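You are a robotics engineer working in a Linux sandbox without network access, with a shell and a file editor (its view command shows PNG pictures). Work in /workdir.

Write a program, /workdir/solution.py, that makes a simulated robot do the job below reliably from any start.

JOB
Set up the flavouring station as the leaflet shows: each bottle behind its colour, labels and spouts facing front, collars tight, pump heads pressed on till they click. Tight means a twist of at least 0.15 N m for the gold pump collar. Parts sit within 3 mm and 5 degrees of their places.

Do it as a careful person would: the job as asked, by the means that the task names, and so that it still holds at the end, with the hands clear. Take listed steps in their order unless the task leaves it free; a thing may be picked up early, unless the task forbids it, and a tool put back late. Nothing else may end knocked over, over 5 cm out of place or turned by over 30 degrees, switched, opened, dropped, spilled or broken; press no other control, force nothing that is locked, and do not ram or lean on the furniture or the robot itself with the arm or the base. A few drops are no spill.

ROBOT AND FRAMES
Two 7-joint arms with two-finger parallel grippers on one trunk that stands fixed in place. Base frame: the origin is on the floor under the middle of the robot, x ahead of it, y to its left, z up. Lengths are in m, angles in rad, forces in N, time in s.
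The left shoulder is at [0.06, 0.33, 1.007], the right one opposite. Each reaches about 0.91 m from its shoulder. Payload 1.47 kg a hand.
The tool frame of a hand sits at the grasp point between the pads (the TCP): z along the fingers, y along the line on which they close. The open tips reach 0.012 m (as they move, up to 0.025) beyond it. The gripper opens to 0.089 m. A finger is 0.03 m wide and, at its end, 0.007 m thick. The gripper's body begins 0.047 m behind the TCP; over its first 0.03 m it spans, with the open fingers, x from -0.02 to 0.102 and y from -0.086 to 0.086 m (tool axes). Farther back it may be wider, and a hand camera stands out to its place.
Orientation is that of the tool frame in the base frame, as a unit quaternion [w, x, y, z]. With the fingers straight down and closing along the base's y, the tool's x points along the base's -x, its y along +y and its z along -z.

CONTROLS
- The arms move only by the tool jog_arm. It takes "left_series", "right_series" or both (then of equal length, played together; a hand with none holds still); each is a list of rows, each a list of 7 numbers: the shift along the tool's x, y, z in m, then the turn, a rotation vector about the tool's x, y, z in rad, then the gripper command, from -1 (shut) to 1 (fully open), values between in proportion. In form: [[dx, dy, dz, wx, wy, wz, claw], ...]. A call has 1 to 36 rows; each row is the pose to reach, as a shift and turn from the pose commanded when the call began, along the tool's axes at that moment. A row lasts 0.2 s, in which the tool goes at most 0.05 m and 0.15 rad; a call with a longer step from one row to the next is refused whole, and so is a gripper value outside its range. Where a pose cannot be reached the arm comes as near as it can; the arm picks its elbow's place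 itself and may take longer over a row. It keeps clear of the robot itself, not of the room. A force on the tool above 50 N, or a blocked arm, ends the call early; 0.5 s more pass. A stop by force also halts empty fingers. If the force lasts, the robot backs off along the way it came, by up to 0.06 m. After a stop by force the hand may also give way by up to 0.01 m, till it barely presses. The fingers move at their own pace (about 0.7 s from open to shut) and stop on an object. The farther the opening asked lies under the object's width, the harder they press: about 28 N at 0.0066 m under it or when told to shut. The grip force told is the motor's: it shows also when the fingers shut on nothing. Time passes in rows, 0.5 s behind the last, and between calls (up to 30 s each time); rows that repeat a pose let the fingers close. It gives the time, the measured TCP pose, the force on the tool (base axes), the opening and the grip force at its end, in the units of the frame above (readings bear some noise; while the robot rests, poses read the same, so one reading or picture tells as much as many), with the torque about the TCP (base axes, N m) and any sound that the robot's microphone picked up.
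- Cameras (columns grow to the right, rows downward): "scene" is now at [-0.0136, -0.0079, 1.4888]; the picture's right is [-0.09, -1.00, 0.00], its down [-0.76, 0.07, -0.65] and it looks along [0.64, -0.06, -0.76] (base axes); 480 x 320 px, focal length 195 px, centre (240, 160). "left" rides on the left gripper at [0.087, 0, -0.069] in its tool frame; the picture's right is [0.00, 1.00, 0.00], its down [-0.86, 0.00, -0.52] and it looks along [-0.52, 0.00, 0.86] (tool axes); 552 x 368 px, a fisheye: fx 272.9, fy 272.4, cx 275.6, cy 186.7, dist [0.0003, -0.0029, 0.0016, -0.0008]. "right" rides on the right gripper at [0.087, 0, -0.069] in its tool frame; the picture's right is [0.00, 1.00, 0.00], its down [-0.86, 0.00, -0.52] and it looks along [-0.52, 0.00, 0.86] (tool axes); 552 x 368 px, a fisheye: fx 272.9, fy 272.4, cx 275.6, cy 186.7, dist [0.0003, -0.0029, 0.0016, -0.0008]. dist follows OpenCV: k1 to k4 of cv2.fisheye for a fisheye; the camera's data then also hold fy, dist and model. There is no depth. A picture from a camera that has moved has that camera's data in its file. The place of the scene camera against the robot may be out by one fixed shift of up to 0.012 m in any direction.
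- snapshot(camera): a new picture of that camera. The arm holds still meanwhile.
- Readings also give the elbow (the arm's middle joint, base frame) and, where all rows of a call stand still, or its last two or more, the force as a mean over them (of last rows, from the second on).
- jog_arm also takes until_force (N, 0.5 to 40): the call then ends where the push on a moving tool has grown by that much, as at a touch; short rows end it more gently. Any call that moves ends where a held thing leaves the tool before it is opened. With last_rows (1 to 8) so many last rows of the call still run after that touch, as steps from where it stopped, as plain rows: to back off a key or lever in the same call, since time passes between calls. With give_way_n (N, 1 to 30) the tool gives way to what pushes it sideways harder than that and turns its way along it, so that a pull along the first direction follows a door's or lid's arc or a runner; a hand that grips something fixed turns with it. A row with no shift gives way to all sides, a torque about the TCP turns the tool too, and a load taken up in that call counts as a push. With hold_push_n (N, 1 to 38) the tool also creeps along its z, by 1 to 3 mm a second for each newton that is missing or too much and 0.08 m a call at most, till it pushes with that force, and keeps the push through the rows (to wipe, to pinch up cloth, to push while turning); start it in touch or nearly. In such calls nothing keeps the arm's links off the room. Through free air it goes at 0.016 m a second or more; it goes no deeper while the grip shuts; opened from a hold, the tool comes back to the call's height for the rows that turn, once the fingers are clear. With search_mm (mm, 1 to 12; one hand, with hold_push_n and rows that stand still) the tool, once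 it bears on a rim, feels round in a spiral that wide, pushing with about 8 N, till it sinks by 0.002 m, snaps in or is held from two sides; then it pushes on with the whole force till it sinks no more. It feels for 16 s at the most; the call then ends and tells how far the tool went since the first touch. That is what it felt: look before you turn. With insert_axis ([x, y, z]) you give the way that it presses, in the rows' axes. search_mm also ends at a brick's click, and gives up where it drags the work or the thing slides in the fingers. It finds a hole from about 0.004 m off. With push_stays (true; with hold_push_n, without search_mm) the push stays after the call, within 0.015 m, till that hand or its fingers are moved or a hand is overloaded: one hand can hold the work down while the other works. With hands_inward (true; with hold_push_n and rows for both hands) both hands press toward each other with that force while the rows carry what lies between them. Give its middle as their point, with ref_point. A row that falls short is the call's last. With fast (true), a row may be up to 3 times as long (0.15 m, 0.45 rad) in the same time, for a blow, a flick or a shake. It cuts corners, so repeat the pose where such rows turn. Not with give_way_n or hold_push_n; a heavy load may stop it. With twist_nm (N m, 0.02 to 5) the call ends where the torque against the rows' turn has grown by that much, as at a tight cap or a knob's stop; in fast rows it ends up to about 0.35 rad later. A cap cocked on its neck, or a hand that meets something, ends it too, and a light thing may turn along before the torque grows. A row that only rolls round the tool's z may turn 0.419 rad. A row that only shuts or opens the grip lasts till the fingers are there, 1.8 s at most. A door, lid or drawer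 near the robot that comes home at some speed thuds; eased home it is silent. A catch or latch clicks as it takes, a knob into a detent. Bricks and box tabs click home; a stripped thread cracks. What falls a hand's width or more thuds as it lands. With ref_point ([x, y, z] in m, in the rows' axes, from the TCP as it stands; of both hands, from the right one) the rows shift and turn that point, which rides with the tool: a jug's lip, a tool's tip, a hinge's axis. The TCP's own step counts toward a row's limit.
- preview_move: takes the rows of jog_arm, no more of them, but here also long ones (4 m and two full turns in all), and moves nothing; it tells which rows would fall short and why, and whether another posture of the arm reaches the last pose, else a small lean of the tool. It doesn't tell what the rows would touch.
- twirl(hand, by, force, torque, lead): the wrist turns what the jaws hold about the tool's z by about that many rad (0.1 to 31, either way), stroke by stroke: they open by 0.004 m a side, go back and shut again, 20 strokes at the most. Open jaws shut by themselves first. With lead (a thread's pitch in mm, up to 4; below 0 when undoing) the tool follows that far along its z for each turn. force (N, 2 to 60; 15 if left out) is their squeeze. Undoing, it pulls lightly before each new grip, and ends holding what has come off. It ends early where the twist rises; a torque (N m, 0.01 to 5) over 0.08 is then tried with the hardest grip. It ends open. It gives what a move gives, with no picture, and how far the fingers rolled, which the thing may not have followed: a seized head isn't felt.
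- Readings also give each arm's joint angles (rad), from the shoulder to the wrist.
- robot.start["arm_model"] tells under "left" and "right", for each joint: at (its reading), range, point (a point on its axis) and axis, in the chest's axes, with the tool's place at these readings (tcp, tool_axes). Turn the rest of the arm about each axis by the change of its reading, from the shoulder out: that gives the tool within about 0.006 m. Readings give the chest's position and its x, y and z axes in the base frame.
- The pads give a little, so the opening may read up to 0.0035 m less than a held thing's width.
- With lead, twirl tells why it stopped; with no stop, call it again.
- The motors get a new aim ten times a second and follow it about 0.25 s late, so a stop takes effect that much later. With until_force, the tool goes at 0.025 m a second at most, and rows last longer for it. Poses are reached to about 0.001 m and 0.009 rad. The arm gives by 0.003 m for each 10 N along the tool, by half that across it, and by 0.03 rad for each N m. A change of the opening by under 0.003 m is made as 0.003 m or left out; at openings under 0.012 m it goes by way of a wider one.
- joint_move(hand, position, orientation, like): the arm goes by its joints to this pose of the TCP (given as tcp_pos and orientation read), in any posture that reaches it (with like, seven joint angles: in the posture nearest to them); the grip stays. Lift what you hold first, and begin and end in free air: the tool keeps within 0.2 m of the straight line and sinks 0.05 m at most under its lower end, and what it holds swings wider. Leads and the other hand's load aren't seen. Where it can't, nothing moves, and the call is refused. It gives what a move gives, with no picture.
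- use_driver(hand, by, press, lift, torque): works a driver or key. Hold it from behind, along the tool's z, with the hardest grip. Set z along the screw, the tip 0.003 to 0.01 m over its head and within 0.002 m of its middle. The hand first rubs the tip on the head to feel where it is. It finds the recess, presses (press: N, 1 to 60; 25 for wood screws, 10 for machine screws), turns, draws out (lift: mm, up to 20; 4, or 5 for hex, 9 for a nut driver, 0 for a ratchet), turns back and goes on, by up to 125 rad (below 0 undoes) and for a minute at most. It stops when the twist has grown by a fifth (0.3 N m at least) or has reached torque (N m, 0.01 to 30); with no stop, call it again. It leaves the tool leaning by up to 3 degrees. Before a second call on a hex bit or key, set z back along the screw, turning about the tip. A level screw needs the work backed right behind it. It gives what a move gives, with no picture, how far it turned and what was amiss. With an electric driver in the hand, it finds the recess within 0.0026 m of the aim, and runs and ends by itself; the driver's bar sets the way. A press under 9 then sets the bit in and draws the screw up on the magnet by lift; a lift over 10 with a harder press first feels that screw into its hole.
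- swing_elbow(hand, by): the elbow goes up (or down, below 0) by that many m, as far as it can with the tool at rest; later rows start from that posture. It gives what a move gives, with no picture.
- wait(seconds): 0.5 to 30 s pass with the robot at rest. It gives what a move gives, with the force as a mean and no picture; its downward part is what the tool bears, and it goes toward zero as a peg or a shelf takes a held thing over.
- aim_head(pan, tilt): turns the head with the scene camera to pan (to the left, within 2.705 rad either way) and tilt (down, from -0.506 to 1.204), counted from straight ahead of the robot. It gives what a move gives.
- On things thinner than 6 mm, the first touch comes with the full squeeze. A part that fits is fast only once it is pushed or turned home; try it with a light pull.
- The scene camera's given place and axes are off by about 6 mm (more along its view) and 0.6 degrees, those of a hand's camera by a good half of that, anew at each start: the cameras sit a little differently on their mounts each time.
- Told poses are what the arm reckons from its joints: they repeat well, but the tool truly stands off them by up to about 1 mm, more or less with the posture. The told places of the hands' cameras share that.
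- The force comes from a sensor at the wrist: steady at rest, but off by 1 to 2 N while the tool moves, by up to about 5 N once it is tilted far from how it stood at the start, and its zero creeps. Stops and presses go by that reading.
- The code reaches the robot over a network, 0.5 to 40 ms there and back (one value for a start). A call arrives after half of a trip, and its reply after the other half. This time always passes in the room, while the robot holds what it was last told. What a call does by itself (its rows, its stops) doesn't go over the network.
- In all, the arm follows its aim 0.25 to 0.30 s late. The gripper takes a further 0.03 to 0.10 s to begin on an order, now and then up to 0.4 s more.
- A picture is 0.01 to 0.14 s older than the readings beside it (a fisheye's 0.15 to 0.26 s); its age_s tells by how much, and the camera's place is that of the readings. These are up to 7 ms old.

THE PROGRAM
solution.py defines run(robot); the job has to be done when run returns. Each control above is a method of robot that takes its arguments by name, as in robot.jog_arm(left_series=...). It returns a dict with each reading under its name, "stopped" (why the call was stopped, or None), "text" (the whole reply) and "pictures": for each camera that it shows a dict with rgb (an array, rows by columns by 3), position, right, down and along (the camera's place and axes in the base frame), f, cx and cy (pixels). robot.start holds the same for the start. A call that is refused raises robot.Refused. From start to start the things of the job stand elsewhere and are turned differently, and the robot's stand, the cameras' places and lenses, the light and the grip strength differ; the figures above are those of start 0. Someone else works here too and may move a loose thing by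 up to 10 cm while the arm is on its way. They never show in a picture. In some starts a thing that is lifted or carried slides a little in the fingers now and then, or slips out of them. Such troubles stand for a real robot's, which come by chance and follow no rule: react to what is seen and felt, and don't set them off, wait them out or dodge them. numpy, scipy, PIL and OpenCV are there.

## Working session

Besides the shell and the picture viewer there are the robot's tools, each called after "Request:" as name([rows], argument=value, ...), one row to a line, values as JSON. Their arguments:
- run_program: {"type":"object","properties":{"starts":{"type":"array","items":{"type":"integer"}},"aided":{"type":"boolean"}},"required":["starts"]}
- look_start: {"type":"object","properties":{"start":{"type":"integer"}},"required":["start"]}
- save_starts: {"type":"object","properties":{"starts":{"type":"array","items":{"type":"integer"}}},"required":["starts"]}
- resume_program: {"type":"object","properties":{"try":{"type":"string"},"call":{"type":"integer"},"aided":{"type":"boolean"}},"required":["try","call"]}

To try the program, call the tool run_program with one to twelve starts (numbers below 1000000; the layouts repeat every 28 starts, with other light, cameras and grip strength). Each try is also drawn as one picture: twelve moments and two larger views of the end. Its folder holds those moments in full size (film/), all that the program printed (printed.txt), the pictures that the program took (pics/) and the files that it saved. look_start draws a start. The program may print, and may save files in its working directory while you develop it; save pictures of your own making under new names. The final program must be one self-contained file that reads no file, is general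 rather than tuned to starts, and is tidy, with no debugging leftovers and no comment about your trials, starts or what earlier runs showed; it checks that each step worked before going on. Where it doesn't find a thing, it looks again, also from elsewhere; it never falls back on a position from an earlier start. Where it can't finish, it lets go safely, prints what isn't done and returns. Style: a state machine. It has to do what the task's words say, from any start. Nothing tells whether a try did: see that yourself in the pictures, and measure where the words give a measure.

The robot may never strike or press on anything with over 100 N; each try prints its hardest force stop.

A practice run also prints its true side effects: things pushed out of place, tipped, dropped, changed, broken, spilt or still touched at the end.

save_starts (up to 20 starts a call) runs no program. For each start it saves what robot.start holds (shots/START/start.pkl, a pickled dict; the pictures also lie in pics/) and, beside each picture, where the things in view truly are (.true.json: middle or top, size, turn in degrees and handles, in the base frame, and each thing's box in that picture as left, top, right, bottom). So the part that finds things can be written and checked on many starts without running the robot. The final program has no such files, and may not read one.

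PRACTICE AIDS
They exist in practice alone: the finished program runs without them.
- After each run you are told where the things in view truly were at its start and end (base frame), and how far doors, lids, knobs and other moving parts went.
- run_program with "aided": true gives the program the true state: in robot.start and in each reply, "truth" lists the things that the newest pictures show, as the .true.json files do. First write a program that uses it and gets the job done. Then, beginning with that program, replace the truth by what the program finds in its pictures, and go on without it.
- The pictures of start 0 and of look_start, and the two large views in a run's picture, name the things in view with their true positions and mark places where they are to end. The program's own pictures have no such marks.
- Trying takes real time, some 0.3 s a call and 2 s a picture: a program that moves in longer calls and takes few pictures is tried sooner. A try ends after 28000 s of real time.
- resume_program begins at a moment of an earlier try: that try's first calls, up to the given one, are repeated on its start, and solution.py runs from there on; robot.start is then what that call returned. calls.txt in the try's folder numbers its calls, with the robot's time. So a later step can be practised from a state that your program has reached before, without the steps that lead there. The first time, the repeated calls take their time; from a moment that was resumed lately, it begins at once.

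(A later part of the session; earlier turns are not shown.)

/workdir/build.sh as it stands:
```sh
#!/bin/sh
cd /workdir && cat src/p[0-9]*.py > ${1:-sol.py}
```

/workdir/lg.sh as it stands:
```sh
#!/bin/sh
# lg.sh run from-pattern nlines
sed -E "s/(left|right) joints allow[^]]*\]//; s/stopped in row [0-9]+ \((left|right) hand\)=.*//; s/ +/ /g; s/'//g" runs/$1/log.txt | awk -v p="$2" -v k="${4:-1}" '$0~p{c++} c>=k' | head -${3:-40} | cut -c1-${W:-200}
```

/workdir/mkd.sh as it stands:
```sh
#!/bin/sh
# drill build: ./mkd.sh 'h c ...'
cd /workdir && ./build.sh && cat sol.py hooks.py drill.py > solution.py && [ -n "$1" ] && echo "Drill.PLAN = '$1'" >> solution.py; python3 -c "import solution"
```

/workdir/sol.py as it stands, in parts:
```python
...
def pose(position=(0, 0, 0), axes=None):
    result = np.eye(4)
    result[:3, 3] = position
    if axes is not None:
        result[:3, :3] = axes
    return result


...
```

Request:
run_program(starts=[1,2,10,19], aided=true)

```text
start 1: the program ran to its end; ended at 1468 s after 1176 calls; force stops 2, the hardest at 70 N; side effects: ss head on the floor; picture: runs/018_start1/film.png
truly, at the start (base frame, m): oak syrup stand middle [0.64, 0.055, 0.773], turned -90.0 degrees; square caramel bottle middle [0.593, 0.499, 0.816], turned -89.0 degrees; square mint bottle middle [0.594, 0.423, 0.816], turned -89.0 degrees; square cherry bottle middle [0.595, 0.347, 0.816], turned -89.0 degrees; square blueberry bottle middle [0.597, 0.271, 0.816], turned -89.0 degrees; dip tube pump middle [0.606, -0.154, 0.829], turned -88.0 degrees; dip tube pump middle [0.609, -0.224, 0.829], turned -88.0 degrees; dip tube pump middle [0.612, -0.294, 0.829], turned -88.0 degrees; dip tube pump middle [0.615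, -0.364, 0.829], turned -88.0 degrees; black drip pan middle [0.54, -0.262, 0.762], turned -88.0 degrees; steel drip grate middle [0.462, -0.265, 0.773], turned -88.0 degrees; gold pump collar middle [0.521, 0.497, 0.764], turned -89.0 degrees; gold pump collar middle [0.522, 0.422, 0.764], turned -89.0 degrees; gold pump collar middle [0.523, 0.346, 0.764], turned -89.0 degrees; gold pump collar middle [0.525, 0.27, 0.764], turned -89.0 degrees; black pump head middle [0.454, 0.496, 0.765], turned -89.0 degrees
truly, at the end (base frame, m): oak syrup stand middle [0.64, 0.054, 0.773], turned -90.0 degrees; square caramel bottle middle [0.598, 0.502, 0.816], turned -89.0 degrees; square mint bottle middle [0.6, 0.426, 0.816], turned -89.0 degrees; square cherry bottle middle [0.602, 0.35, 0.816], turned -89.0 degrees; square blueberry bottle middle [0.604, 0.274, 0.816], turned -89.0 degrees; dip tube pump middle [0.615, -0.16, 0.829], turned -83.0 degrees; dip tube pump middle [0.623, -0.229, 0.829], turned -83.0 degrees; dip tube pump middle [0.632, -0.299, 0.829], turned -83.0 degrees; dip tube pump middle [0.641, -0.368, 0.829], turned -83.0 degrees; black drip pan middle [0.584, -0.29, 0.762], turned -76.0 degrees; steel drip grate middle [0.479, -0.282, 0.773], turned -83.0 degrees; gold pump collar middle [0.526, 0.5, 0.764], turned -162.0 degrees; gold pump collar middle [0.528, 0.424, 0.764], turned -89.0 degrees; gold pump collar middle [0.53, 0.348, 0.764], turned -89.0 degrees; gold pump collar middle [0.532, 0.272, 0.764], turned -89.0 degrees; black pump head middle [0.424, 0.329, 0.765], turned 4.0 degrees
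p: the fingers do not hold the head
1448 bring: it found no way there; nothing moved
1451 recover: it found no way there; nothing moved
1453 recover: it found no way there; nothing moved
1455 recover: it found no way there; nothing moved
1457 recover: it found no way there; nothing moved
1460 recover: it found no way there; nothing moved
1461 recover: it found no way there; nothing moved
1463 recover: it found no way there; nothing moved
1465 free it found no way there; nothing moved
1465 DRILL head FAILED setbacks 15
1465 locate: it found no way there; nothing moved
1468 recover: it found no way there; nothing moved
1468 recover: it found no way there; nothing moved
1468 recover: it found no way there; nothing moved
1468 recover: it found no way there; nothing moved
1468 recover: it found no way there; nothing moved
1468 recover: it found no way there; nothing moved
1468 recover: it found no way there; nothing moved
1468 recover: it found no way there; nothing moved
1468 recover: it found no way there; nothing moved
1468 recover: it found no way there; nothing moved
1468 recover: it found no way there; nothing moved
1468 recover: it found no way there; nothing moved
1468 recover: it found no way there; nothing moved
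1468 recover: it found no way there; nothing moved
1468 DRILL orange bottle FAILED setbacks 15
1468 finish: it found no way there; nothing moved
1468 recover: it found no way there; nothing moved
1468 recover: it found no way there; nothing moved
1468 recover: it found no way there; nothing moved
1468 recover: it found no way there; nothing moved
1468 recover: it found no way there; nothing moved
1468 recover: it found no way there; nothing moved
1468 recover: it found no way there; nothing moved
1468 recover: it found no way there; nothing moved
1468 recover: it found no way there; nothing moved
1468 recover: it found no way there; nothing moved
1468 recover: it found no way there; nothing moved
1468 recover: it found no way there; nothing moved
1468 recover: it found no way there; nothing moved
1468 recover: it found no way there; nothing moved
Traceback (most recent call last):
  File "solution.py", line 1849, in run
    try: S.run()
         ~~~~~^^
  File "solution.py", line 1130, in run
    state = state()
  File "solution.py", line 1895, in give_up
    if s.step[0] in BOTTLES.values() and len(s.plan) > 1 and s.plan[1][0] is PUMP: s.plan.pop(1)
       ~~~~~~^^^
TypeError: 'NoneType' object is not subscriptable

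done 0 of 18 clock 1467.7

start 2: the program ran to its end; ended at 1763 s after 1369 calls; force stops 0; side effects: ss collar on the floor; picture: runs/018_start2/film.png
truly, at the start (base frame, m): oak syrup stand middle [0.64, -0.095, 0.773], turned -90.0 degrees; square caramel bottle middle [0.598, 0.353, 0.816], turned -86.0 degrees; square mint bottle middle [0.604, 0.277, 0.816], turned -86.0 degrees; square cherry bottle middle [0.609, 0.201, 0.816], turned -86.0 degrees; square blueberry bottle middle [0.614, 0.125, 0.816], turned -86.0 degrees; dip tube pump middle [0.603, -0.302, 0.829], turned -87.0 degrees; dip tube pump middle [0.607, -0.371, 0.829], turned -87.0 degrees; dip tube pump middle [0.611, -0.441, 0.829], turned -87.0 degrees; dip tube pump middle [0.615, -0.511, 0.829], turned -87.0 degrees; black drip pan middle [0.539, -0.41, 0.762], turned -87.0 degrees; steel drip grate middle [0.461, -0.414, 0.773], turned -87.0 degrees; gold pump collar middle [0.527, 0.348, 0.764], turned -86.0 degrees; gold pump collar middle [0.532, 0.272, 0.764], turned -86.0 degrees; gold pump collar middle [0.537, 0.196, 0.764], turned -86.0 degrees; gold pump collar middle [0.542, 0.12, 0.764], turned -86.0 degrees; black pump head middle [0.459, 0.343, 0.765], turned -86.0 degrees
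truly, at the end (base frame, m): oak syrup stand middle [0.637, -0.096, 0.773], turned -91.0 degrees; square caramel bottle middle [0.598, 0.353, 0.816], turned -86.0 degrees; square mint bottle middle [0.604, 0.277, 0.816], turned -86.0 degrees; square cherry bottle middle [0.609, 0.201, 0.816], turned -86.0 degrees; square blueberry bottle middle [0.614, 0.125, 0.816], turned -86.0 degrees; dip tube pump middle [0.603, -0.299, 0.829], turned -88.0 degrees; dip tube pump middle [0.605, -0.369, 0.829], turned -88.0 degrees; dip tube pump middle [0.608, -0.439, 0.829], turned -88.0 degrees; dip tube pump middle [0.611, -0.509, 0.829], turned -88.0 degrees; black drip pan middle [0.536, -0.406, 0.762], turned -88.0 degrees; steel drip grate middle [0.458, -0.408, 0.773], turned -88.0 degrees; gold pump collar middle [0.681, 0.319, 0.01], turned 171.0 degrees; gold pump collar middle [0.532, 0.272, 0.764], turned -86.0 degrees; gold pump collar middle [0.537, 0.196, 0.764], turned -86.0 degrees; gold pump collar middle [0.542, 0.12, 0.764], turned -86.0 degrees; black pump head middle [0.486, 0.079, 0.765], turned 136.0 degrees
ILL head FAILED setbacks 7
826 bring: drill drop
900 pick_up: the right hand was stopped: stopped (right hand): the held thing left the tool; the commanded pose is now the measured one
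1244 pick_up: it found no way there; nothing moved
1414 pick_up: it found no way there; nothing moved
1639 bring: it found no way there; nothing moved
1642 recover: it found no way there; nothing moved
1644 free it found no way there; nothing moved
1644 DRILL collar FAILED setbacks 15
1682 bring: drill drop
1758 DRILL head OK setbacks 1
1758 locate: it found no way there; nothing moved
1762 recover: it found no way there; nothing moved
1762 recover: it found no way there; nothing moved
1762 recover: it found no way there; nothing moved
1762 recover: it found no way there; nothing moved
1762 recover: it found no way there; nothing moved
1762 recover: it found no way there; nothing moved
1762 recover: it found no way there; nothing moved
1762 recover: it found no way there; nothing moved
1762 recover: it found no way there; nothing moved
1762 recover: it found no way there; nothing moved
1762 recover: it found no way there; nothing moved
1762 recover: it found no way there; nothing moved
1762 recover: it found no way there; nothing moved
1762 recover: it found no way there; nothing moved
1762 DRILL orange bottle FAILED setbacks 15
1762 finish: it found no way there; nothing moved
1762 recover: it found no way there; nothing moved
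1762 recover: it found no way there; nothing moved
1762 recover: it found no way there; nothing moved
1762 recover: it found no way there; nothing moved
1762 recover: it found no way there; nothing moved
1762 recover: it found no way there; nothing moved
1762 recover: it found no way there; nothing moved
1762 recover: it found no way there; nothing moved
1762 recover: it found no way there; nothing moved
1762 recover: it found no way there; nothing moved
1762 recover: it found no way there; nothing moved
1762 recover: it found no way there; nothing moved
1762 recover: it found no way there; nothing moved
1762 recover: it found no way there; nothing moved
Traceback (most recent call last):
  File "solution.py", line 1849, in run
    try: S.run()
         ~~~~~^^
  File "solution.py", line 1130, in run
    state = state()
  File "solution.py", line 1895, in give_up
    if s.step[0] in BOTTLES.values() and len(s.plan) > 1 and s.plan[1][0] is PUMP: s.plan.pop(1)
       ~~~~~~^^^
TypeError: 'NoneType' object is not subscriptable

done 0 of 18 clock 1761.7

start 10: the program ran to its end; ended at 1541 s after 1187 calls; force stops 0; side effects: none; picture: runs/018_start10/film.png
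truly, at the start (base frame, m): oak syrup stand middle [0.74, 0.105, 0.773], turned -90.0 degrees; square caramel bottle middle [0.707, 0.548, 0.816], turned -90.0 degrees; square mint bottle middle [0.707, 0.472, 0.816], turned -90.0 degrees; square cherry bottle middle [0.707, 0.396, 0.816], turned -90.0 degrees; square blueberry bottle middle [0.708, 0.32, 0.816], turned -90.0 degrees; dip tube pump middle [0.725, -0.095, 0.829], turned -90.0 degrees; dip tube pump middle [0.725, -0.165, 0.829], turned -90.0 degrees; dip tube pump middle [0.725, -0.235, 0.829], turned -90.0 degrees; dip tube pump middle [0.725, -0.305, 0.829], turned -90.0 degrees; black drip pan middle [0.655, -0.2, 0.762], turned -90.0 degrees; steel drip grate middle [0.566, -0.041, 0.774], turned -104.0 degrees; gold pump collar middle [0.635, 0.547, 0.764], turned -90.0 degrees; gold pump collar middle [0.635, 0.471, 0.764], turned -90.0 degrees; gold pump collar middle [0.635, 0.395, 0.764], turned -90.0 degrees; gold pump collar middle [0.636, 0.319, 0.764], turned -90.0 degrees; black pump head middle [0.567, 0.547, 0.765], turned -90.0 degrees
truly, at the end (base frame, m): oak syrup stand middle [0.74, 0.105, 0.773], turned -90.0 degrees; square caramel bottle middle [0.691, 0.157, 0.798], turned -61.0 degrees; square mint bottle middle [0.71, 0.473, 0.816], turned -89.0 degrees; square cherry bottle middle [0.711, 0.397, 0.816], turned -89.0 degrees; square blueberry bottle middle [0.712, 0.321, 0.816], turned -89.0 degrees; dip tube pump middle [0.725, -0.096, 0.829], turned -90.0 degrees; dip tube pump middle [0.725, -0.166, 0.829], turned -90.0 degrees; dip tube pump middle [0.725, -0.236, 0.829], turned -90.0 degrees; dip tube pump middle [0.725, -0.306, 0.829], turned -90.0 degrees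; black drip pan middle [0.673, -0.221, 0.762], turned -83.0 degrees; steel drip grate middle [0.563, -0.05, 0.774], turned -94.0 degrees; gold pump collar middle [0.639, 0.547, 0.764], turned 95.0 degrees; gold pump collar middle [0.638, 0.472, 0.764], turned -89.0 degrees; gold pump collar middle [0.639, 0.396, 0.764], turned -89.0 degrees; gold pump collar middle [0.646, 0.322, 0.764], turned -80.0 degrees; black pump head middle [0.569, 0.547, 0.765], turned -90.0 degrees
121 bring: drill drop
277 pick_up: the fingers do not hold the head
826 pick_up: the right hand was stopped: stopped in row 3 (right hand): the held thing left the tool; the commanded pose is now the measured one
922 DRILL head OK setbacks 11
970 bring: drill drop
1136 DRILL collar OK setbacks 2
1164 bring: drill drop
1231 DRILL head OK setbacks 1
1264 bring: drill drop
1532 a orange bottle is nowhere to be seen
1532 DRILL orange bottle FAILED setbacks 1
done 0 of 18 clock 1541.2

start 19: the program ran to its end; ended at 439 s after 411 calls; force stops 0; side effects: ss head on the floor; picture: runs/018_start19/film.png
truly, at the start (base frame, m): oak syrup stand middle [0.74, -0.044, 0.773], turned -92.0 degrees; square caramel bottle middle [0.693, 0.406, 0.816], turned -90.0 degrees; square mint bottle middle [0.694, 0.33, 0.816], turned -90.0 degrees; square cherry bottle middle [0.694, 0.254, 0.816], turned -90.0 degrees; square blueberry bottle middle [0.694, 0.178, 0.816], turned -90.0 degrees; dip tube pump middle [0.706, -0.266, 0.829], turned -90.0 degrees; dip tube pump middle [0.706, -0.336, 0.829], turned -90.0 degrees; dip tube pump middle [0.706, -0.406, 0.829], turned -90.0 degrees; dip tube pump middle [0.706, -0.476, 0.829], turned -90.0 degrees; black drip pan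 middle [0.636, -0.371, 0.762], turned -90.0 degrees; steel drip grate middle [0.567, -0.346, 0.77], turned -90.0 degrees; gold pump collar middle [0.621, 0.406, 0.764], turned -90.0 degrees; gold pump collar middle [0.622, 0.33, 0.764], turned -90.0 degrees; gold pump collar middle [0.622, 0.254, 0.764], turned -90.0 degrees; gold pump collar middle [0.622, 0.178, 0.764], turned -90.0 degrees; black pump head middle [0.554, 0.405, 0.765], turned -90.0 degrees
truly, at the end (base frame, m): oak syrup stand middle [0.74, -0.044, 0.773], turned -92.0 degrees; square caramel bottle middle [0.693, 0.406, 0.816], turned -90.0 degrees; square mint bottle middle [0.694, 0.33, 0.816], turned -90.0 degrees; square cherry bottle middle [0.694, 0.254, 0.816], turned -90.0 degrees; square blueberry bottle middle [0.694, 0.178, 0.816], turned -90.0 degrees; dip tube pump middle [0.706, -0.266, 0.829], turned -90.0 degrees; dip tube pump middle [0.706, -0.336, 0.829], turned -90.0 degrees; dip tube pump middle [0.706, -0.406, 0.829], turned -90.0 degrees; dip tube pump middle [0.706, -0.476, 0.829], turned -90.0 degrees; black drip pan middle [0.636, -0.371, 0.762], turned -90.0 degrees; steel drip grate middle [0.567, -0.346, 0.77], turned -90.0 degrees; gold pump collar middle [0.621, 0.406, 0.764], turned -90.0 degrees; gold pump collar middle [0.622, 0.33, 0.764], turned -90.0 degrees; gold pump collar middle [0.622, 0.254, 0.764], turned -90.0 degrees; gold pump collar middle [0.622, 0.178, 0.764], turned -90.0 degrees; black pump head middle [0.778, 0.455, 0.011], turned 143.0 degrees
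 there; nothing moved
435 recover: it found no way there; nothing moved
435 recover: it found no way there; nothing moved
435 recover: it found no way there; nothing moved
435 recover: it found no way there; nothing moved
435 recover: it found no way there; nothing moved
435 recover: it found no way there; nothing moved
435 recover: it found no way there; nothing moved
435 recover: it found no way there; nothing moved
435 recover: it found no way there; nothing moved
435 recover: it found no way there; nothing moved
435 DRILL head FAILED setbacks 15
435 locate: it found no way there; nothing moved
438 recover: it found no way there; nothing moved
438 recover: it found no way there; nothing moved
438 recover: it found no way there; nothing moved
438 recover: it found no way there; nothing moved
438 recover: it found no way there; nothing moved
438 recover: it found no way there; nothing moved
438 recover: it found no way there; nothing moved
438 recover: it found no way there; nothing moved
438 recover: it found no way there; nothing moved
438 recover: it found no way there; nothing moved
438 recover: it found no way there; nothing moved
438 recover: it found no way there; nothing moved
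438 recover: it found no way there; nothing moved
438 recover: it found no way there; nothing moved
438 DRILL orange bottle FAILED setbacks 15
438 finish: it found no way there; nothing moved
438 recover: it found no way there; nothing moved
438 recover: it found no way there; nothing moved
438 recover: it found no way there; nothing moved
438 recover: it found no way there; nothing moved
438 recover: it found no way there; nothing moved
438 recover: it found no way there; nothing moved
438 recover: it found no way there; nothing moved
438 recover: it found no way there; nothing moved
438 recover: it found no way there; nothing moved
438 recover: it found no way there; nothing moved
438 recover: it found no way there; nothing moved
438 recover: it found no way there; nothing moved
438 recover: it found no way there; nothing moved
438 recover: it found no way there; nothing moved
Traceback (most recent call last):
  File "solution.py", line 1849, in run
    try: S.run()
         ~~~~~^^
  File "solution.py", line 1130, in run
    state = state()
  File "solution.py", line 1895, in give_up
    if s.step[0] in BOTTLES.values() and len(s.plan) > 1 and s.plan[1][0] is PUMP: s.plan.pop(1)
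       ~~~~~~^^^
TypeError: 'NoneType' object is not subscriptable

done 0 of 18 clock 438.1
```

```bash
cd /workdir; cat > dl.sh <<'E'
#!/bin/sh
# digest of a drill log
grep -E '^(DROP|!!|  inspected|  plan|  laid)' runs/$1/log.txt | sed -E "s/ +/ /g; s/\. / /g; s/\.\]/]/g; s/the commanded pose.*//" | uniq | cut -c1-${W:-190} | sed -n "${2:-1},${3:-60}p"
E
chmod +x dl.sh; ./dl.sh 018_start19; echo; ./dl.sh 018_start1 1 50
```

```text
DROP head -92 29 101
!! bring: drill drop
 inspected [629.2 -54.8 757.4] share 0.90 at [-110 -16.2 12.1] z [ 1 2 -100] x [ 56 -83 -1] [-0.2 -1.2 0.8] dyaw -111.5 tilt 178.9/180
 plan right w 67 yaw 34 tilt 75 -> yaw 40 tilt -15 lean 91 heading -50
!! pick_up: the fingers do not hold the head
 inspected [620.5 -39.4 757.4] share 0.84 at [-120.3 2.5 12.4] z [ 1 1 -100] x [ 68 -73 -0] [ 0.4 -1.3 0.9] dyaw -163.6 tilt 178.9/180
 plan right w 24 yaw -47 tilt -15 -> yaw 30 tilt 75 lean 90 heading -150
 laid lean 90 heading -150 foot 1.0
 inspected [659.7 34.4 757.4] share 0.65 at [-88.9 72.6 13.8] z [ 1 -25 97] x [-96 27 8] [-3.8 -2.1 -5.6] dyaw -12.2 tilt 14.4/11
 plan left w 67 yaw -106 tilt 5 -> yaw 80 tilt 18 lean 1 heading -10
!! pick_up: it found no way there; nothing moved
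!! recover: it found no way there; nothing moved
 laid lean 1 heading -10 foot 0.1
 inspected [618.4 -32.1 765.2] share 0.81 at [-124.8 9 11.6] z [ 4 -4 100] x [99 15 -4] [-0.3 -0.2 0.7] dyaw 0.7 tilt 3.2/0
!! bring: it found no way there; nothing moved
!! recover: it found no way there; nothing moved
!! free it found no way there; nothing moved
!! DRILL head FAILED setbacks 15
!! locate: it found no way there; nothing moved
!! recover: it found no way there; nothing moved
!! DRILL collar FAILED setbacks 15
!! locate: no hand gets at both the head and its place
!! recover: it found no way there; nothing moved
!! DRILL head FAILED setbacks 15
!! locate: it found no way there; nothing moved
!! recover: it found no way there; nothing moved
!! DRILL orange bottle FAILED setbacks 15
!! finish: it found no way there; nothing moved
!! recover: it found no way there; nothing moved

DROP head -146 74 112
!! bring: drill drop
 inspected [439.9 126.5 758.1] share 0.77 at [-202.1 68.7 13.6] z [ -5 -100 2] x [98 -4 19] [0.8 0.2 2.7] dyaw -72.6 tilt 88.6/89
 plan right w 67 yaw 88 tilt 75 -> yaw 80 tilt -12 lean 1 heading -10
!! pick_up: the right hand was stopped: stopped in row 3 (right hand): the arm was blocked (hand on something outside); 
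 inspected [437.7 126.3 758.1] share 0.76 at [-202.1 68.6 13.6] z [ -5 -100 3] x [98 -4 20] [0.9 0.1 2.5] dyaw -72.4 tilt 88.0/89
 plan left w 67 yaw -93 tilt -15 -> yaw -60 tilt 72 lean 0 heading 30
!! pick_up: the fingers do not hold the head
 inspected [523.6 262.7 789.3] share 0.48 at [-120.1 216.6 22.9] z [ 3 43 -90] x [98 15 10] [ 598.7 -301 759.9] dyaw 105.7 tilt 154.3/180
 inspected [578.2 317.3 828.3] share 0.33 at [-52.7 253.6 94.1] z [75 29 59] x [-64 50 58] [ 700.1 -271.4 821.1] dyaw -80.5 tilt 53.9/180
 inspected [685.4 140.2 797.1] share 0.73 at [50.8 86.8 43.6] z [ -3 -100 4] x [51 3 86] [ 779.6 -428.1 764.7] dyaw -179.0 tilt 87.4/180
 plan left w 22 yaw -1 tilt 45 -> yaw -30 tilt 18 lean 90 heading 2
!! pick_up: the fingers do not hold the head
 inspected [667 27.5 859.5] share 0.60 at [ 23.2 -44.8 53.1] z [ -0 -96 27] x [-78 17 60] [ 779.1 -562.7 779.8] dyaw -95.6 tilt 74.1/180
 plan right w 22 yaw -0 tilt 75 -> yaw 40 tilt 17 lean 90 heading 124
!! pick_up: the fingers do not hold the head
 inspected [690 74.9 797.1] share 0.58 at [50.7 18 42.4] z [ -8 -97 22] x [97 -2 26] [ 769.9 -495.9 776.1] dyaw 133.5 tilt 77.2/180
 inspected [686.1 137.3 804.9] share 0.62 at [50.1 84.8 46.3] z [-10 -96 27] x [48 19 86] [ 779.5 -433.5 767.4] dyaw 179.8 tilt 74.5/180
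 plan left w 22 yaw -6 tilt 25 -> yaw -30 tilt 18 lean 90 heading 25
!! pick_up: the fingers do not hold the head
 inspected [667.1 25.1 859.5] share 0.43 at [ 22.7 -35.3 85 ] z [99 -9 8] x [ 12 48 -87] [ 759.7 -559.7 842.3] dyaw 146.8 tilt 85.2/180
 inspected [663.2 -49 797.1] share 0.59 at [ 37.9 -117.9 69.8] z [-93 1 -37] x [-36 -23 91] [ 785 -627.5 790 ] dyaw 109.1 tilt 111.5/180
 inspected [681.5 136.3 804.9] share 0.60 at [51.8 84.7 41 ] z [-10 -99 9] x [ 17 -11 -98] [ 787.6 -427.4 800.6] dyaw 37.7 tilt 84.8/180
 inspected [ 545 -132.8 765.9] share 0.63 at [ -94.7 -203.2 19.8] z [68 10 73] x [-27 96 11] [ 650.4 -737.7 756.5] dyaw -128.7 tilt 43.1/180
 plan right w 67 yaw 16 tilt 35 -> yaw 40 tilt 78 lean 0 heading 130
!! pick_up: the fingers do not hold the head
 inspected [ 638.7 -298.1 882.9] share 0.34 at [ -4.2 -362.8 152.7] z [ 35 8 -94] x [74 59 32] [ 719.9 -889.7 885.1] dyaw -69.8 tilt 159.2/180
 inspected [ 537.3 -177.2 773.7] share 0.58 at [ -99 -234.6 20.8] z [ 72 18 -67] x [-41 -67 -62] [ 649.1 -735.1 773 ] dyaw 104.0 tilt 131.9/180
 inspected [681.5 136.3 804.9] share 0.57 at [50.1 84.9 45.5] z [ -5 -99 11] x [47 8 88] [ 779.8 -431.1 766.2] dyaw -177.4 tilt 83.4/180
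 inspected [591.8 183.1 882.9] share 0.33 at [-48.4 132.2 131 ] z [ -4 -99 16] x [-84 12 53] [ 708.5 -384.7 859 ] dyaw -92.1 tilt 80.7/180
 inspected [523.7 490.9 789.3] share 0.44 at [-120 440.2 24.2] z [-83 55 4] x [-53 -82 21] [630.5 -57 759 ] dyaw 11.4 tilt 87.7/180
 inspected [636.8 225.7 867.3] share 0.30 at [-13.2 171.8 120.6] z [ 54 -20 -82] x [84 8 54] [ 708.6 -344.3 848.6] dyaw -99.3 tilt 144.8/180
 inspected [ 629.1 -405.5 758.1] share 0.43 at [ -4 -453.5 15.2] z [ 31 8 -95] x [ 23 -97 -1] [ 730.7 -947.6 754.4] dyaw 48.4 tilt 161.4/180
 inspected [ 572.4 -169.4 758.1] share 0.65 at [ -71.5 -231.3 19.4] z [-28 92 27] x [95 24 17] [ 648 -750.9 754.8] dyaw 129.7 tilt 74.3/180
 plan left w 67 yaw -76 tilt 65 -> yaw -80 tilt -10 lean 1 heading 10
!! pick_up: the left hand was stopped: stopped in row 2 (left hand): the force on the tool passed its limit at 70 N (the readings are from after the stop); 
!! DRILL head FAILED setbacks 15
DROP collar -122 -51 96
!! bring: drill drop
 inspected [419.5 -68.1 758.1] share 0.78 at [-222 -124.8 19.5] z [-51 -86 1] x [ 73 -42 53] [0.3 0.2 1.6] dyaw 122.8 tilt 89.4/90
 plan left w 35.5 yaw -120 tilt -25 -> yaw -40 tilt 65 lean 1 heading 80
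 laid lean 1 heading 80 foot 8.2
 inspected [504.7 54.5 768.3] share 0.95 at [-138.4 0.8 10.6] z [ 0 -1 100] x [100 0 -0] [0.1 0.4 1.3] dyaw 82.0 tilt 0.5/0
 laid lean 0 heading -0 foot 3.8
!! DRILL collar OK setbacks 2
DROP head -143 90 170
!! bring: drill drop
 inspected [523.6 270.5 781.5] share 0.43 at [-111.2 225.7 17.8] z [-81 -52 -27] x [ -1 48 -88] [ 628.6 -298.9 775.3] dyaw -49.1 tilt 105.7/180
 inspected [578.2 321.2 828.3] share 0.33 at [-52.2 253.7 95 ] z [-100 -4 -2] x [ -2 7 100] [ 687.7 -262.2 813.2] dyaw 129.1 tilt 90.9/180
 inspected [681.5 136.3 804.9] share 0.57 at [50.3 84.4 46 ] z [ 6 95 -29] x [-52 28 80] [ 800.7 -435.9 768.3] dyaw -3.0 tilt 107.1/180
```

```bash
cd /workdir && W=170 ./dl.sh 018_start10 1 70 | grep -v "share 0.[0-4]"; echo; W=170 ./dl.sh 018_start2 1 200 | grep -v "share 0.[0-5]" | head -50
```

```text
DROP head -138 89 110
!! bring: drill drop
 inspected [679.9 189.6 780.7] share 0.91 at [-58.3 86 30.6] z [-22 3 -98] x [-98 -3 22] [-0.7 0 0.4] dyaw -19.0 tilt 167.2/168
 plan left w 24 yaw 1 tilt 75 -> yaw -20 tilt -2 lean 90 heading -20
 laid lean 89 heading -20 foot 0.4
 inspected [665.7 -70 780.7] share 0.61 at [ -75.8 -180.8 31.4] z [-31 8 95] x [-13 98 -12] [ 118.4 -328.9 22.2] dyaw -9.5 tilt 18.5/180
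 plan left w 67 yaw 7 tilt 45 -> yaw -80 tilt 27 lean 0 heading 10
!! pick_up: the fingers do not hold the head
 inspected [764.5 -8.1 804.1] share 0.59 at [ 49.2 -113.1 46.7] z [-85 0 -53] x [-53 -2 85] [ 251.7 -240.2 17.2] dyaw -109.3 tilt 121.9/180
 inspected [741.1 -15.9 772.9] share 0.50 at [ -2.2 -120 12.8] z [ 63 26 -73] x [-76 2 -65] [ 205.2 -247.8 14.6] dyaw -67.7 tilt 137.3/180
 inspected [769.6 189.1 804.1] share 0.51 at [48.6 86.2 48.2] z [-88 2 -47] x [-47 9 88] [249.6 -43.1 18 ] dyaw -104.5 tilt 118.1/180
 inspected [648.7 -87.8 772.9] share 0.53 at [-100 -199.3 38 ] z [31 89 33] x [-89 14 44] [ 110.1 -330 17 ] dyaw 80.7 tilt 70.8/180
 inspected [556.9 216.1 765.1] share 0.88 at [-184.7 107 12.1] z [ -0 1 -100] x [ 31 -95 -1] [ 0 -0.8 0.7] dyaw -30.5 tilt 179.3/180
 plan left w 67 yaw -162 tilt -15 -> yaw -60 tilt 75 lean 90 heading 30
 laid lean 90 heading 31 foot 39.7
 inspected [540.6 165.9 757.3] share 0.95 at [-199.5 57.8 12.9] z [ 1 1 -100] x [28 96 1] [-0.3 1 1 ] dyaw -37.4 tilt 179.2/180
 plan left w 67 yaw -17 tilt -15 -> yaw -60 tilt 75 lean 90 heading 30
 laid lean 89 heading 30 foot 36.4
 inspected [541.8 159.2 757.3] share 0.89 at [-201.1 56 13 ] z [ 1 1 -100] x [48 88 1] [ 0 -0.1 1 ] dyaw -15.2 tilt 179.2/180
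 plan left w 24 yaw 61 tilt -15 -> yaw -20 tilt 75 lean 89 heading 160
 laid lean 89 heading 160 foot -0.4
 inspected [623.7 96.3 757.3] share 0.80 at [-118 -11.2 13.1] z [ 1 0 -100] x [ 99 -11 1] [0.5 0.6 1.2] dyaw 35.2 tilt 179.5/180
 plan left w 67 yaw 84 tilt -25 -> yaw -60 tilt 65 lean 90 heading -150
 laid lean 90 heading -150 foot 7.2
 inspected [590.3 101.6 772.9] share 0.88 at [-148.1 -2 11.6] z [ 49 -87 3] x [-87 -48 13] [-0.6 0.4 0.1] dyaw 82.5 tilt 88.2/90
 plan left w 67 yaw -61 tilt 45 -> yaw -80 tilt 42 lean 91 heading -170
 laid lean 91 heading -170 foot -3.8
 inspected [580.9 101.7 772.9] share 0.88 at [-159.6 -1.2 11.3] z [ 18 -98 7] x [-98 -17 13] [ 0.1 -0.3 -0.2] dyaw 83.0 tilt 85.8/90
 plan right w 67 yaw 100 tilt 45 -> yaw -80 tilt -25 lean 16 heading 10
!! pick_up: the right hand was stopped: stopped in row 3 (right hand): the held thing left the tool; 
 laid lean 16 heading 10 foot 6.8
 inspected [597.2 98.9 765.1] share 0.96 at [-145.2 -6.1 11.1] z [ 2 -2 100] x [ 96 -29 -3] [ 0 0.4 -0.1] dyaw -0.0 tilt 1.6/0
 laid lean 0 heading 0 foot 4.5
!! DRILL head OK setbacks 11
DROP collar -87 -67 70
!! bring: drill drop
 inspected [625.3 -32.7 767.5] share 0.86 at [-111.3 -139.6 19.2] z [46 89 1] x [ 89 -46 4] [-0.7 -0.7 0.5] dyaw -92.3 tilt 89.5/90
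 plan left w 35.5 yaw 63 tilt -25 -> yaw -70 tilt 65 lean 0 heading -160
 laid lean 0 heading -160 foot 7.1
 inspected [602.1 90.8 767.5] share 0.95 at [-141.9 -12.3 11.6] z [ 2 1 100] x [100 0 -2] [-0.6 0 1.4] dyaw 85.2 tilt 1.1/0
 laid lean 0 heading 0 foot 3.8
!! DRILL collar OK setbacks 2
DROP head -149 17 84
!! bring: drill drop
 inspected [574.6 113.8 772.9] share 0.89 at [-165 8.4 11.9] z [ 2 -1 100] x [95 30 -2] [0.2 0.5 0.6] dyaw 0.3 tilt 1.4/0
 laid lean 0 heading 1 foot 4.0
!! DRILL head OK setbacks 1
DROP orange bottle -128 6 47
!! bring: drill drop
 inspected [687.6 156.9 819.7] share 0.57 at [-51.6 51.9 55 ] z [86 51 3] x [ -2 -2 100] [-6.6 -3.2 6 ] dyaw -177.9 tilt 88.3/78
!! a orange bottle is nowhere to be seen
!! DRILL orange bottle FAILED setbacks 1

DROP head -91 95 174
!! bring: drill drop
 inspected [ 689.8 -204.8 797.4] share 0.60 at [ 49.7 -111.9 47.7] z [ -2 -98 21] x [95 4 30] [ 185 -285.8 26.9] dyaw 150.6 tilt 77.8/90
 plan right w 67 yaw 93 tilt 55 -> yaw 90 tilt -23 lean 0 heading -0
!! pick_up: the fingers do not hold the head
 inspected [ 670.3 -200.9 797.4] share 0.64 at [ 50.5 -111.3 44.8] z [ -6 -99 12] x [47 8 88] [ 190.8 -286.7 11.9] dyaw -167.4 tilt 83.2/90
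 plan right w 22 yaw -3 tilt 15 -> yaw 30 tilt 18 lean 90 heading 95
!! pick_up: the fingers do not hold the head
 inspected [ 690.2 -208 797.4] share 0.60 at [ 49.9 -113.9 45.5] z [ 1 96 -27] x [-37 26 89] [ 207.8 -293.1 12.2] dyaw 21.7 tilt 105.7/90
 plan left w 24 yaw -84 tilt 65 -> yaw 50 tilt -25 lean 17 heading 50
!! pick_up: the fingers do not hold the head
!! a head is nowhere to be seen
!! DRILL head FAILED setbacks 7
DROP collar -105 -93 87
!! bring: drill drop
 inspected [ 419.4 -238.2 768.6] share 0.94 at [-213 -149.3 8.2] z [ -2 -1 -100] x [-93 -36 2] [-0.3 0.1 -1.9] dyaw 43.9 tilt 178.6/0
 plan right w 35.5 yaw 6 tilt -25 -> yaw 50 tilt 65 lean 91 heading 35
!! pick_up: the right hand was stopped: stopped (right hand): the held thing left the tool; 
 inspected [611.5 -59.9 789 ] share 0.62 at [-24.9 35.8 25.6] z [ -8 5 100] x [100 2 8] [-0.9 0.9 1.6] dyaw 91.1 tilt 5.4/10
 plan left w 35.5 yaw 1 tilt 5 -> yaw -40 tilt 0 lean 1 heading -40
 laid lean 1 heading -40 foot 2.0
 inspected [501.3 -93.8 768.6] share 0.97 at [-138.7 -0.7 9.2] z [ 1 -1 -100] x [-44 90 -2] [-0.1 0.8 -1 ] dyaw 94.4 tilt 179.1/0
 plan left w 35.5 yaw -139 tilt -15 -> yaw -50 tilt 75 lean 90 heading -125
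 laid lean 90 heading -125 foot 11.8
 inspected [ 487.5 -119.4 758.4] share 0.86 at [-150.7 -25.1 18.6] z [-64 77 1] x [47 38 80] [0.3 1 1.1] dyaw 38.2 tilt 89.6/90
 plan right w 35.5 yaw 130 tilt -25 -> yaw 50 tilt 65 lean 0 heading -115
 laid lean 0 heading -115 foot 8.3
 inspected [496.1 -93.1 768.6] share 0.94 at [-142.5 0.3 8.6] z [ -0 -1 -100] x [86 52 -1] [ 0.1 0.9 -1.5] dyaw 95.6 tilt 179.5/0
 plan left w 35.5 yaw 76 tilt -5 -> yaw -50 tilt 82 lean 93 heading 175
!! pick_up: it found no way there; nothing moved
 laid lean 93 heading 175 foot 38.3
 inspected [502.7 -78.5 758.4] share 0.77 at [-134.1 13.6 12.2] z [ 8 21 -97] x [98 15 12] [0.8 2.2 2.1] dyaw 127.3 tilt 166.8/180
 plan right w 35.5 yaw 70 tilt -5 -> yaw 50 tilt 72 lean 89 heading -70
 laid lean 89 heading -69 foot 4.1
 inspected [492.7 -89.5 768.6] share 0.82 at [-145.3 2 18 ] z [62 79 3] x [ 45 -32 -83] [-0.3 1 0.4] dyaw 146.5 tilt 88.3/90
 plan left w 35.5 yaw 53 tilt 5 -> yaw -50 tilt 85 lean 8 heading -110
!! pick_up: it found no way there; nothing moved
 laid lean 8 heading -110 foot 55.3
 inspected [474.3 -67.1 758.4] share 0.81 at [-163.8 27.6 12.2] z [ 10 4 -99] x [84 53 11] [1.2 0.4 2.1] dyaw 107.1 tilt 173.7/180
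 plan right w 35.5 yaw 77 tilt -25 -> yaw 50 tilt 63 lean 89 heading -85
 laid lean 89 heading -85 foot 1.0
 inspected [496.5 -89.9 768.6] share 0.82 at [-138.6 1.3 18.4] z [64 76 3] x [ 58 -46 -67] [0.4 1.2 0.8] dyaw -48.0 tilt 88.4/90
 plan right w 35.5 yaw 50 tilt -25 -> yaw 50 tilt 63 lean 1 heading 5
 laid lean 1 heading 5 foot 7.4
 inspected [496.5 -94.2 768.6] share 0.97 at [-142.4 -2 11 ] z [ -0 -2 100] x [100 0 0] [0.2 1.5 1.9] dyaw -44.8 tilt 1.0/0
!! bring: it found no way there; nothing moved
!! recover: it found no way there; nothing moved
!! free it found no way there; nothing moved
!! DRILL collar FAILED setbacks 15
DROP head -111 36 134
```

```bash
cd /workdir && W=210 ./lg.sh 018_start19 'PICK_UP' 24 1 | cut -c1-170 | tail -14; echo ...;  W=210 ./lg.sh 018_start19 'PICK_UP' 48 3 | cut -c1-150
```

```text
 #143 183.6 jog_ r n=2 [612.3 -42.8 782.6] F [-0.9 0.6 1.3] T -0.12 0.04 -0.16 op 80.9 J [ 0.4 1. 0. 2.1 -0.2 -1.3 -0. ] 
 #144 185.1 jog_ r n=2 [612.4 -42.8 782.5] F [-0.8 0.8 1.4] T -0.15 0.07 -0.17 op 23.5 J [ 0.4 1. 0. 2.1 -0.2 -1.3 -0. ] 
!! pick_up: the fingers do not hold the head
RECOVER (head, green)
 #145 186.7 jog_ r n=2 [612.4 -42.8 782.4] F [-0.6 0.8 1. ] T -0.11 0.03 -0.16 op 81.3 J [ 0.4 1. 0. 2.1 -0.2 -1.3 -0. ] 
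 #146 188.2 jog_ r n=5 [612.4 -43. 833.4] F [-0.9 1. 1.2] T -0.14 0.04 -0.22 op 81.3 J [ 0.4 0.9 0. 2.2 -0.2 -1.2 0. ] 
CHECK_STAND (head, green)
 #147 189.5 join r n=0 [612. -43.3 981.2] F [-0.7 0.7 1.2] T -0.12 0.03 -0.17 op 81.3 J [ 0.4 0.4 0. 2.3 -0.2 -0.9 0.1] 
 #148 190.8 join r n=0 [633. -59.2 981.2] F [-0.4 0.6 0.9] T -0.09 0.01 -0.11 op 81.3 J [ 0.3 0.2 0.1 2.3 -0.3 -0.4 0.2] 
 #149 191.9 join r n=0 [643.9 -65.5 981.5] F [-0.5 1.1 1.2] T -0.15 0.01 -0.11 op 81.3 J [ 0.2 0.2 0.2 2.2 -0.2 -0.1 0.1] 
 #150 192.9 join r n=0 [655.3 -74.9 981.6] F [-0.2 -0.1 0.7] T -0.02 -0.01 -0.03 op 81.3 J [ 0.4 0.2 0. 2. 0. 0.2 -0. ] 
 #151 193.8 join r n=0 [655.2 -74.5 957.6] F [-0.4 0.5 0.9] T -0.08 0.00 -0.06 op 81.3 J [ 0.4 0.3 0. 2.1 0. 0.1 -0. ] 
 #152 194.9 jog_ r n=2 [655.1 -74.5 957.4] F [-0.5 0.1 0.5] T -0.03 -0.05 -0.03 op 88.7 J [ 0.4 0.3 0. 2.1 0. 0.1 -0. ] 
 #153 195.7 jog_ r n=1 [655.1 -74.5 957.4] F [-0.4 0.3 1. ] T -0.07 0.01 -0.04 op 88.7 J [ 0.4 0.3 0. 2.1 0. 0.1 -0. ] 
...
PICK_UP (head, green)
 plan left w 67 yaw -106 tilt 5 -> yaw 80 tilt 18 lean 1 heading -10
 #234 305.4 join l n=0 [615.9 2.6 942.5] F [-0.3 0.2 -0.5] T -0.01 -0.07 0.01 op 88.4 J [ 0.6 0.3 -0.1 2. -0.1 0.2 0.2] 
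 #235 306.8 join l n=0 [629.8 8.1 942.5] F [-0.3 0.1 -0.6] T -0.02 -0.07 0.02 op 88.4 J [ 0.4 0.3 0.1 1.9 0.2 0.4 -0.5] 
 #236 308.0 join l n=0 [644.5 13.6 942.2] F [ 0.1 0.1 -0.7] T -0.02 -0.02 0.01 op 88.4 J [ 0.4 0.4 0.1 1.6 0.2 0.7 -0.8] 
 #237 309.1 join l n=0 [659.6 19.7 941.5] F [ 0.1 0.2 -0.6] T -0.06 0.01 -0.02 op 88.4 J [ 0.4 0.6 0.1 1.3 0.1 1. -1.1] 
 #238 310.4 join l n=0 [674. 25.3 941.7] F [ 0.2 -0.1 -0.8] T -0.03 0.00 -0.01 op 88.4 J [ 0.4 0.9 0.1 0.9 0. 1.4 -1.4] 
 #239 311.5 join l n=0 [674. 26.3 826.5] F [ 0.4 0. -0.3] T -0.02 0.08 0.00 op 88.4 J [ 0.4 0.9 0.1 1.1 0. 1.1 -1.4] 
 #240 312.6 jog_ l n=2 [673.9 25.4 825.4] F [ 0.1 0.3 -0.6] T -0.06 0.02 0.00 op 81.6 J [ 0.4 0.9 0.1 1.1 0. 1.1 -1.4] 
 #241 313.8 jog_ l n=3 [673.8 25.9 805.4] F [ 0.2 0.1 -0.6] T -0.03 0.05 0.00 op 81.6 J [ 0.4 0.9 0.1 1.1 0. 1.1 -1.4] 
 #242 317.1 jog_ l n=12 {until_force: 6} [675.1 25.3 777.1] F [-0.5 0.9 1.9] T -0.03 -0.06 0.03 op 81.6 J [ 0.4 1. 0.1 1.1 0. 1. -1.4] stopped in row 
 #243 318.1 jog_ l n=2 [674.1 25.7 777.7] F [-0.1 -0.1 2.4] T 0.00 -0.10 -0.02 op 81.9 J [ 0.4 1. 0.1 1.1 0. 1. -1.4] 
 #244 319.4 jog_ l n=2 [675.5 24.9 782.7] F [-0.1 0.2 8.1] T 0.01 -0.01 -0.02 op 66.0 J [ 0.4 1. 0.1 1.1 0. 1. -1.4] 
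 #245 321.2 jog_ l n=6 [673.9 25.7 801.5] F [ 0. -0.1 -0.9] T -0.01 0.01 -0.01 op 66.0 J [ 0.4 0.9 0.1 1.1 0. 1.1 -1.4] 
 #246 322.2 join l n=0 [672.4 26.8 906.9] F [ 0.1 0.2 -0.9] T -0.06 0.01 -0.01 op 66.0 J [ 0.4 0.8 0.1 1. 0. 1.3 -1.4] 
 #247 323.1 join l n=0 [671.2 27.6 958.5] F [ 0. 0.1 -0.6] T -0.04 -0.01 0.00 op 66.0 J [ 0.4 0.8 0.1 0.8 0. 1.4 -1.4] 
!! pick_up: it found no way there; nothing moved
RECOVER (head, green)
 #248 324.3 jog_ l n=3 [671.2 27.7 958. ] F [ 0.2 0. -0.8] T -0.01 0.03 -0.01 op 66.0 J [ 0.4 0.8 0.1 0.9 0. 1.4 -1.4] 
 #249 325.4 jog_ l n=3 [671.7 27.7 973.6] F [ 0.2 0. -1.1] T -0.01 0.02 -0.01 op 66.0 J [ 0.4 0.9 0.1 0.8 0. 1.5 -1.4] 
 #250 326.7 join l n=0 [ 670.2 27.7 1010.3] F [ 0. -0.3 -0.9] T 0.01 0.01 -0.01 op 66.0 J [ 0.4 1. 0.1 0.3 0. 1.7 -1.4] 
 #251 329.1 join l n=0 [ 669.4 28.7 1010. ] F [ 0.3 0. -1. ] T -0.01 0.03 -0.01 op 66.0 J [ 0.5 0.7 -0. 0.9 0. 1.4 -0. ] 
 #252 330.3 join l n=0 [ 634.6 -6.1 1010.5] F [ 0.3 -0.1 -0.8] T -0.01 0.02 -0.01 op 66.0 J [ 0.5 0.5 -0. 1.3 0. 1.2 0. ] 
 #253 331.3 join l n=0 [ 598.8 -39.9 1011.3] F [ 0. 0.1 -0.8] T -0.01 -0.03 0.00 op 66.0 J [ 0.6 0.4 0. 1.5 -0. 0.9 0. ] 
 #254 333.3 join l n=0 [ 592. -33.6 1008. ] F [ 0.1 0. -1. ] T 0.02 -0.03 0.00 op 66.0 J [ 0.8 0.5 -0.1 1.3 -0.2 1.2 1.1] 
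 #255 334.6 join l n=0 [ 589.4 -32.3 1005.9] F [ 0.2 0.1 -0.9] T 0.00 0.00 0.00 op 66.0 J [ 0.8 0.6 -0.1 1.1 -0.2 1.4 1.6] 
!! recover: it found no way there; nothing moved
RECOVER (head, green)
 #256 335.7 jog_ l n=3 [ 589.4 -32.2 1005.8] F [ 0.2 0.1 -0.9] T 0.01 0.01 0.00 op 66.0 J [ 0.8 0.6 -0.1 1.1 -0.2 1.4 1.6] 
 #257 336.9 jog_ l n=3 [ 589.1 -31.9 1020.8] F [ 0.2 0.2 -1. ] T 0.00 0.02 -0.02 op 66.0 J [ 0.8 0.6 -0.1 1. -0.2 1.5 1.6] 
 #258 338.2 join l n=0 [599.1 -39.5 828.6] F [-0.1 -0.2 -0.9] T 0.04 -0.01 -0.02 op 66.0 J [ 0.8 0.9 -0.2 1. -0.1 1.3 2.1] 
 #259 339.0 join l n=0 [598.5 -39.7 821.5] F [ 0.4 0.2 -0.8] T -0.02 0.06 0.00 op 66.0 J [ 0.8 0.9 -0.2 1. -0.1 1.3 2.1] 
 #260 344.1 jog_ l n=29 {until_force: 3.5} [599.3 -39.3 781.1] F [ 0.2 0.3 -0.4] T -0.01 0.03 0.01 op 66.0 J [ 0.8 1. -0.2 1.1 -0.1 1.2 2.1] stopped i
 #261 345.1 jog_ l n=2 [599.3 -39.3 781.1] F [ 0.3 0.3 -0.6] T -0.02 0.03 0.01 op 66.0 J [ 0.8 1. -0.2 1.1 -0.1 1.2 2.1] 
 laid lean 1 heading -10 foot 0.1
 #262 346.4 jog_ l n=2 [599.3 -39.3 781.1] F [ 0.3 0.2 -0.9] T -0.01 0.03 0.00 op 81.3 J [ 0.8 1. -0.2 1.1 -0.1 1.2 2.1] 
 #263 348.0 jog_ l n=5 [598.4 -39.3 830.7] F [ 0.2 0.1 -1. ] T 0.00 0.02 0.00 op 81.3 J [ 0.8 0.9 -0.2 1. -0.1 1.3 2.1] 
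CHECK_STAND (head, green)
 #264 349.1 join l n=0 [599. -39.1 944.6] F [ 0.4 0.2 -1.7] T 0.03 0.06 0.00 op 81.3 J [ 0.8 0.9 -0.2 0.8 -0.1 1.6 2. ] 
 #265 350.4 join l n=0 [611.9 -30.9 947. ] F [ 0.3 0.3 -1.2] T 0.00 -0.01 -0.01 op 81.3 J [ 0.9 0.6 -0.2 1.3 -0.3 1.2 1.7] 
 #266 351.7 join l n=0 [624.5 -22.5 947.7] F [-0.2 0.2 -1. ] T 0.02 -0.09 -0.02 op 81.3 J [ 0.9 0.5 -0.2 1.6 -0.5 0.8 1.4] 
 #267 352.9 join l n=0 [638.3 -14.9 949.3] F [-0.2 0.5 -0.9] T -0.02 -0.10 -0.03 op 81.3 J [ 0.9 0.4 -0.3 1.9 -0.4 0.3 1. ] 
 #268 354.1 join l n=0 [644.9 -11.6 950. ] F [-0.1 0. -0.5] T 0.02 -0.06 0.02 op 81.3 J [ 0.8 0.4 -0.3 1.9 -0.3 0.1 0.6] 
 #269 355.5 join l n=0 [651.7 -7.2 950.7] F [-0.1 0.3 -0.6] T -0.01 -0.04 0.00 op 81.3 J [ 0.5 0.4 0. 2. -0. 0. 0. ] 
 #270 356.6 jog_ l n=2 [651.7 -7.1 950.6] F [-0.3 0.2 -0.6] T -0.01 -0.09 0.01 op 88.7 J [ 0.5 0.4 0. 2. -0. 0. 0. ] 
 #271 357.4 jog_ l n=1 [651.7 -7.1 950.7] F [-0.3 0.2 -0.8] T -0.02 -0.11 0.01 op 88.7 J [ 0.5 0.4 0. 2. -0. 0. 0. ] 
 #272 pic 29
 share 0.96
```

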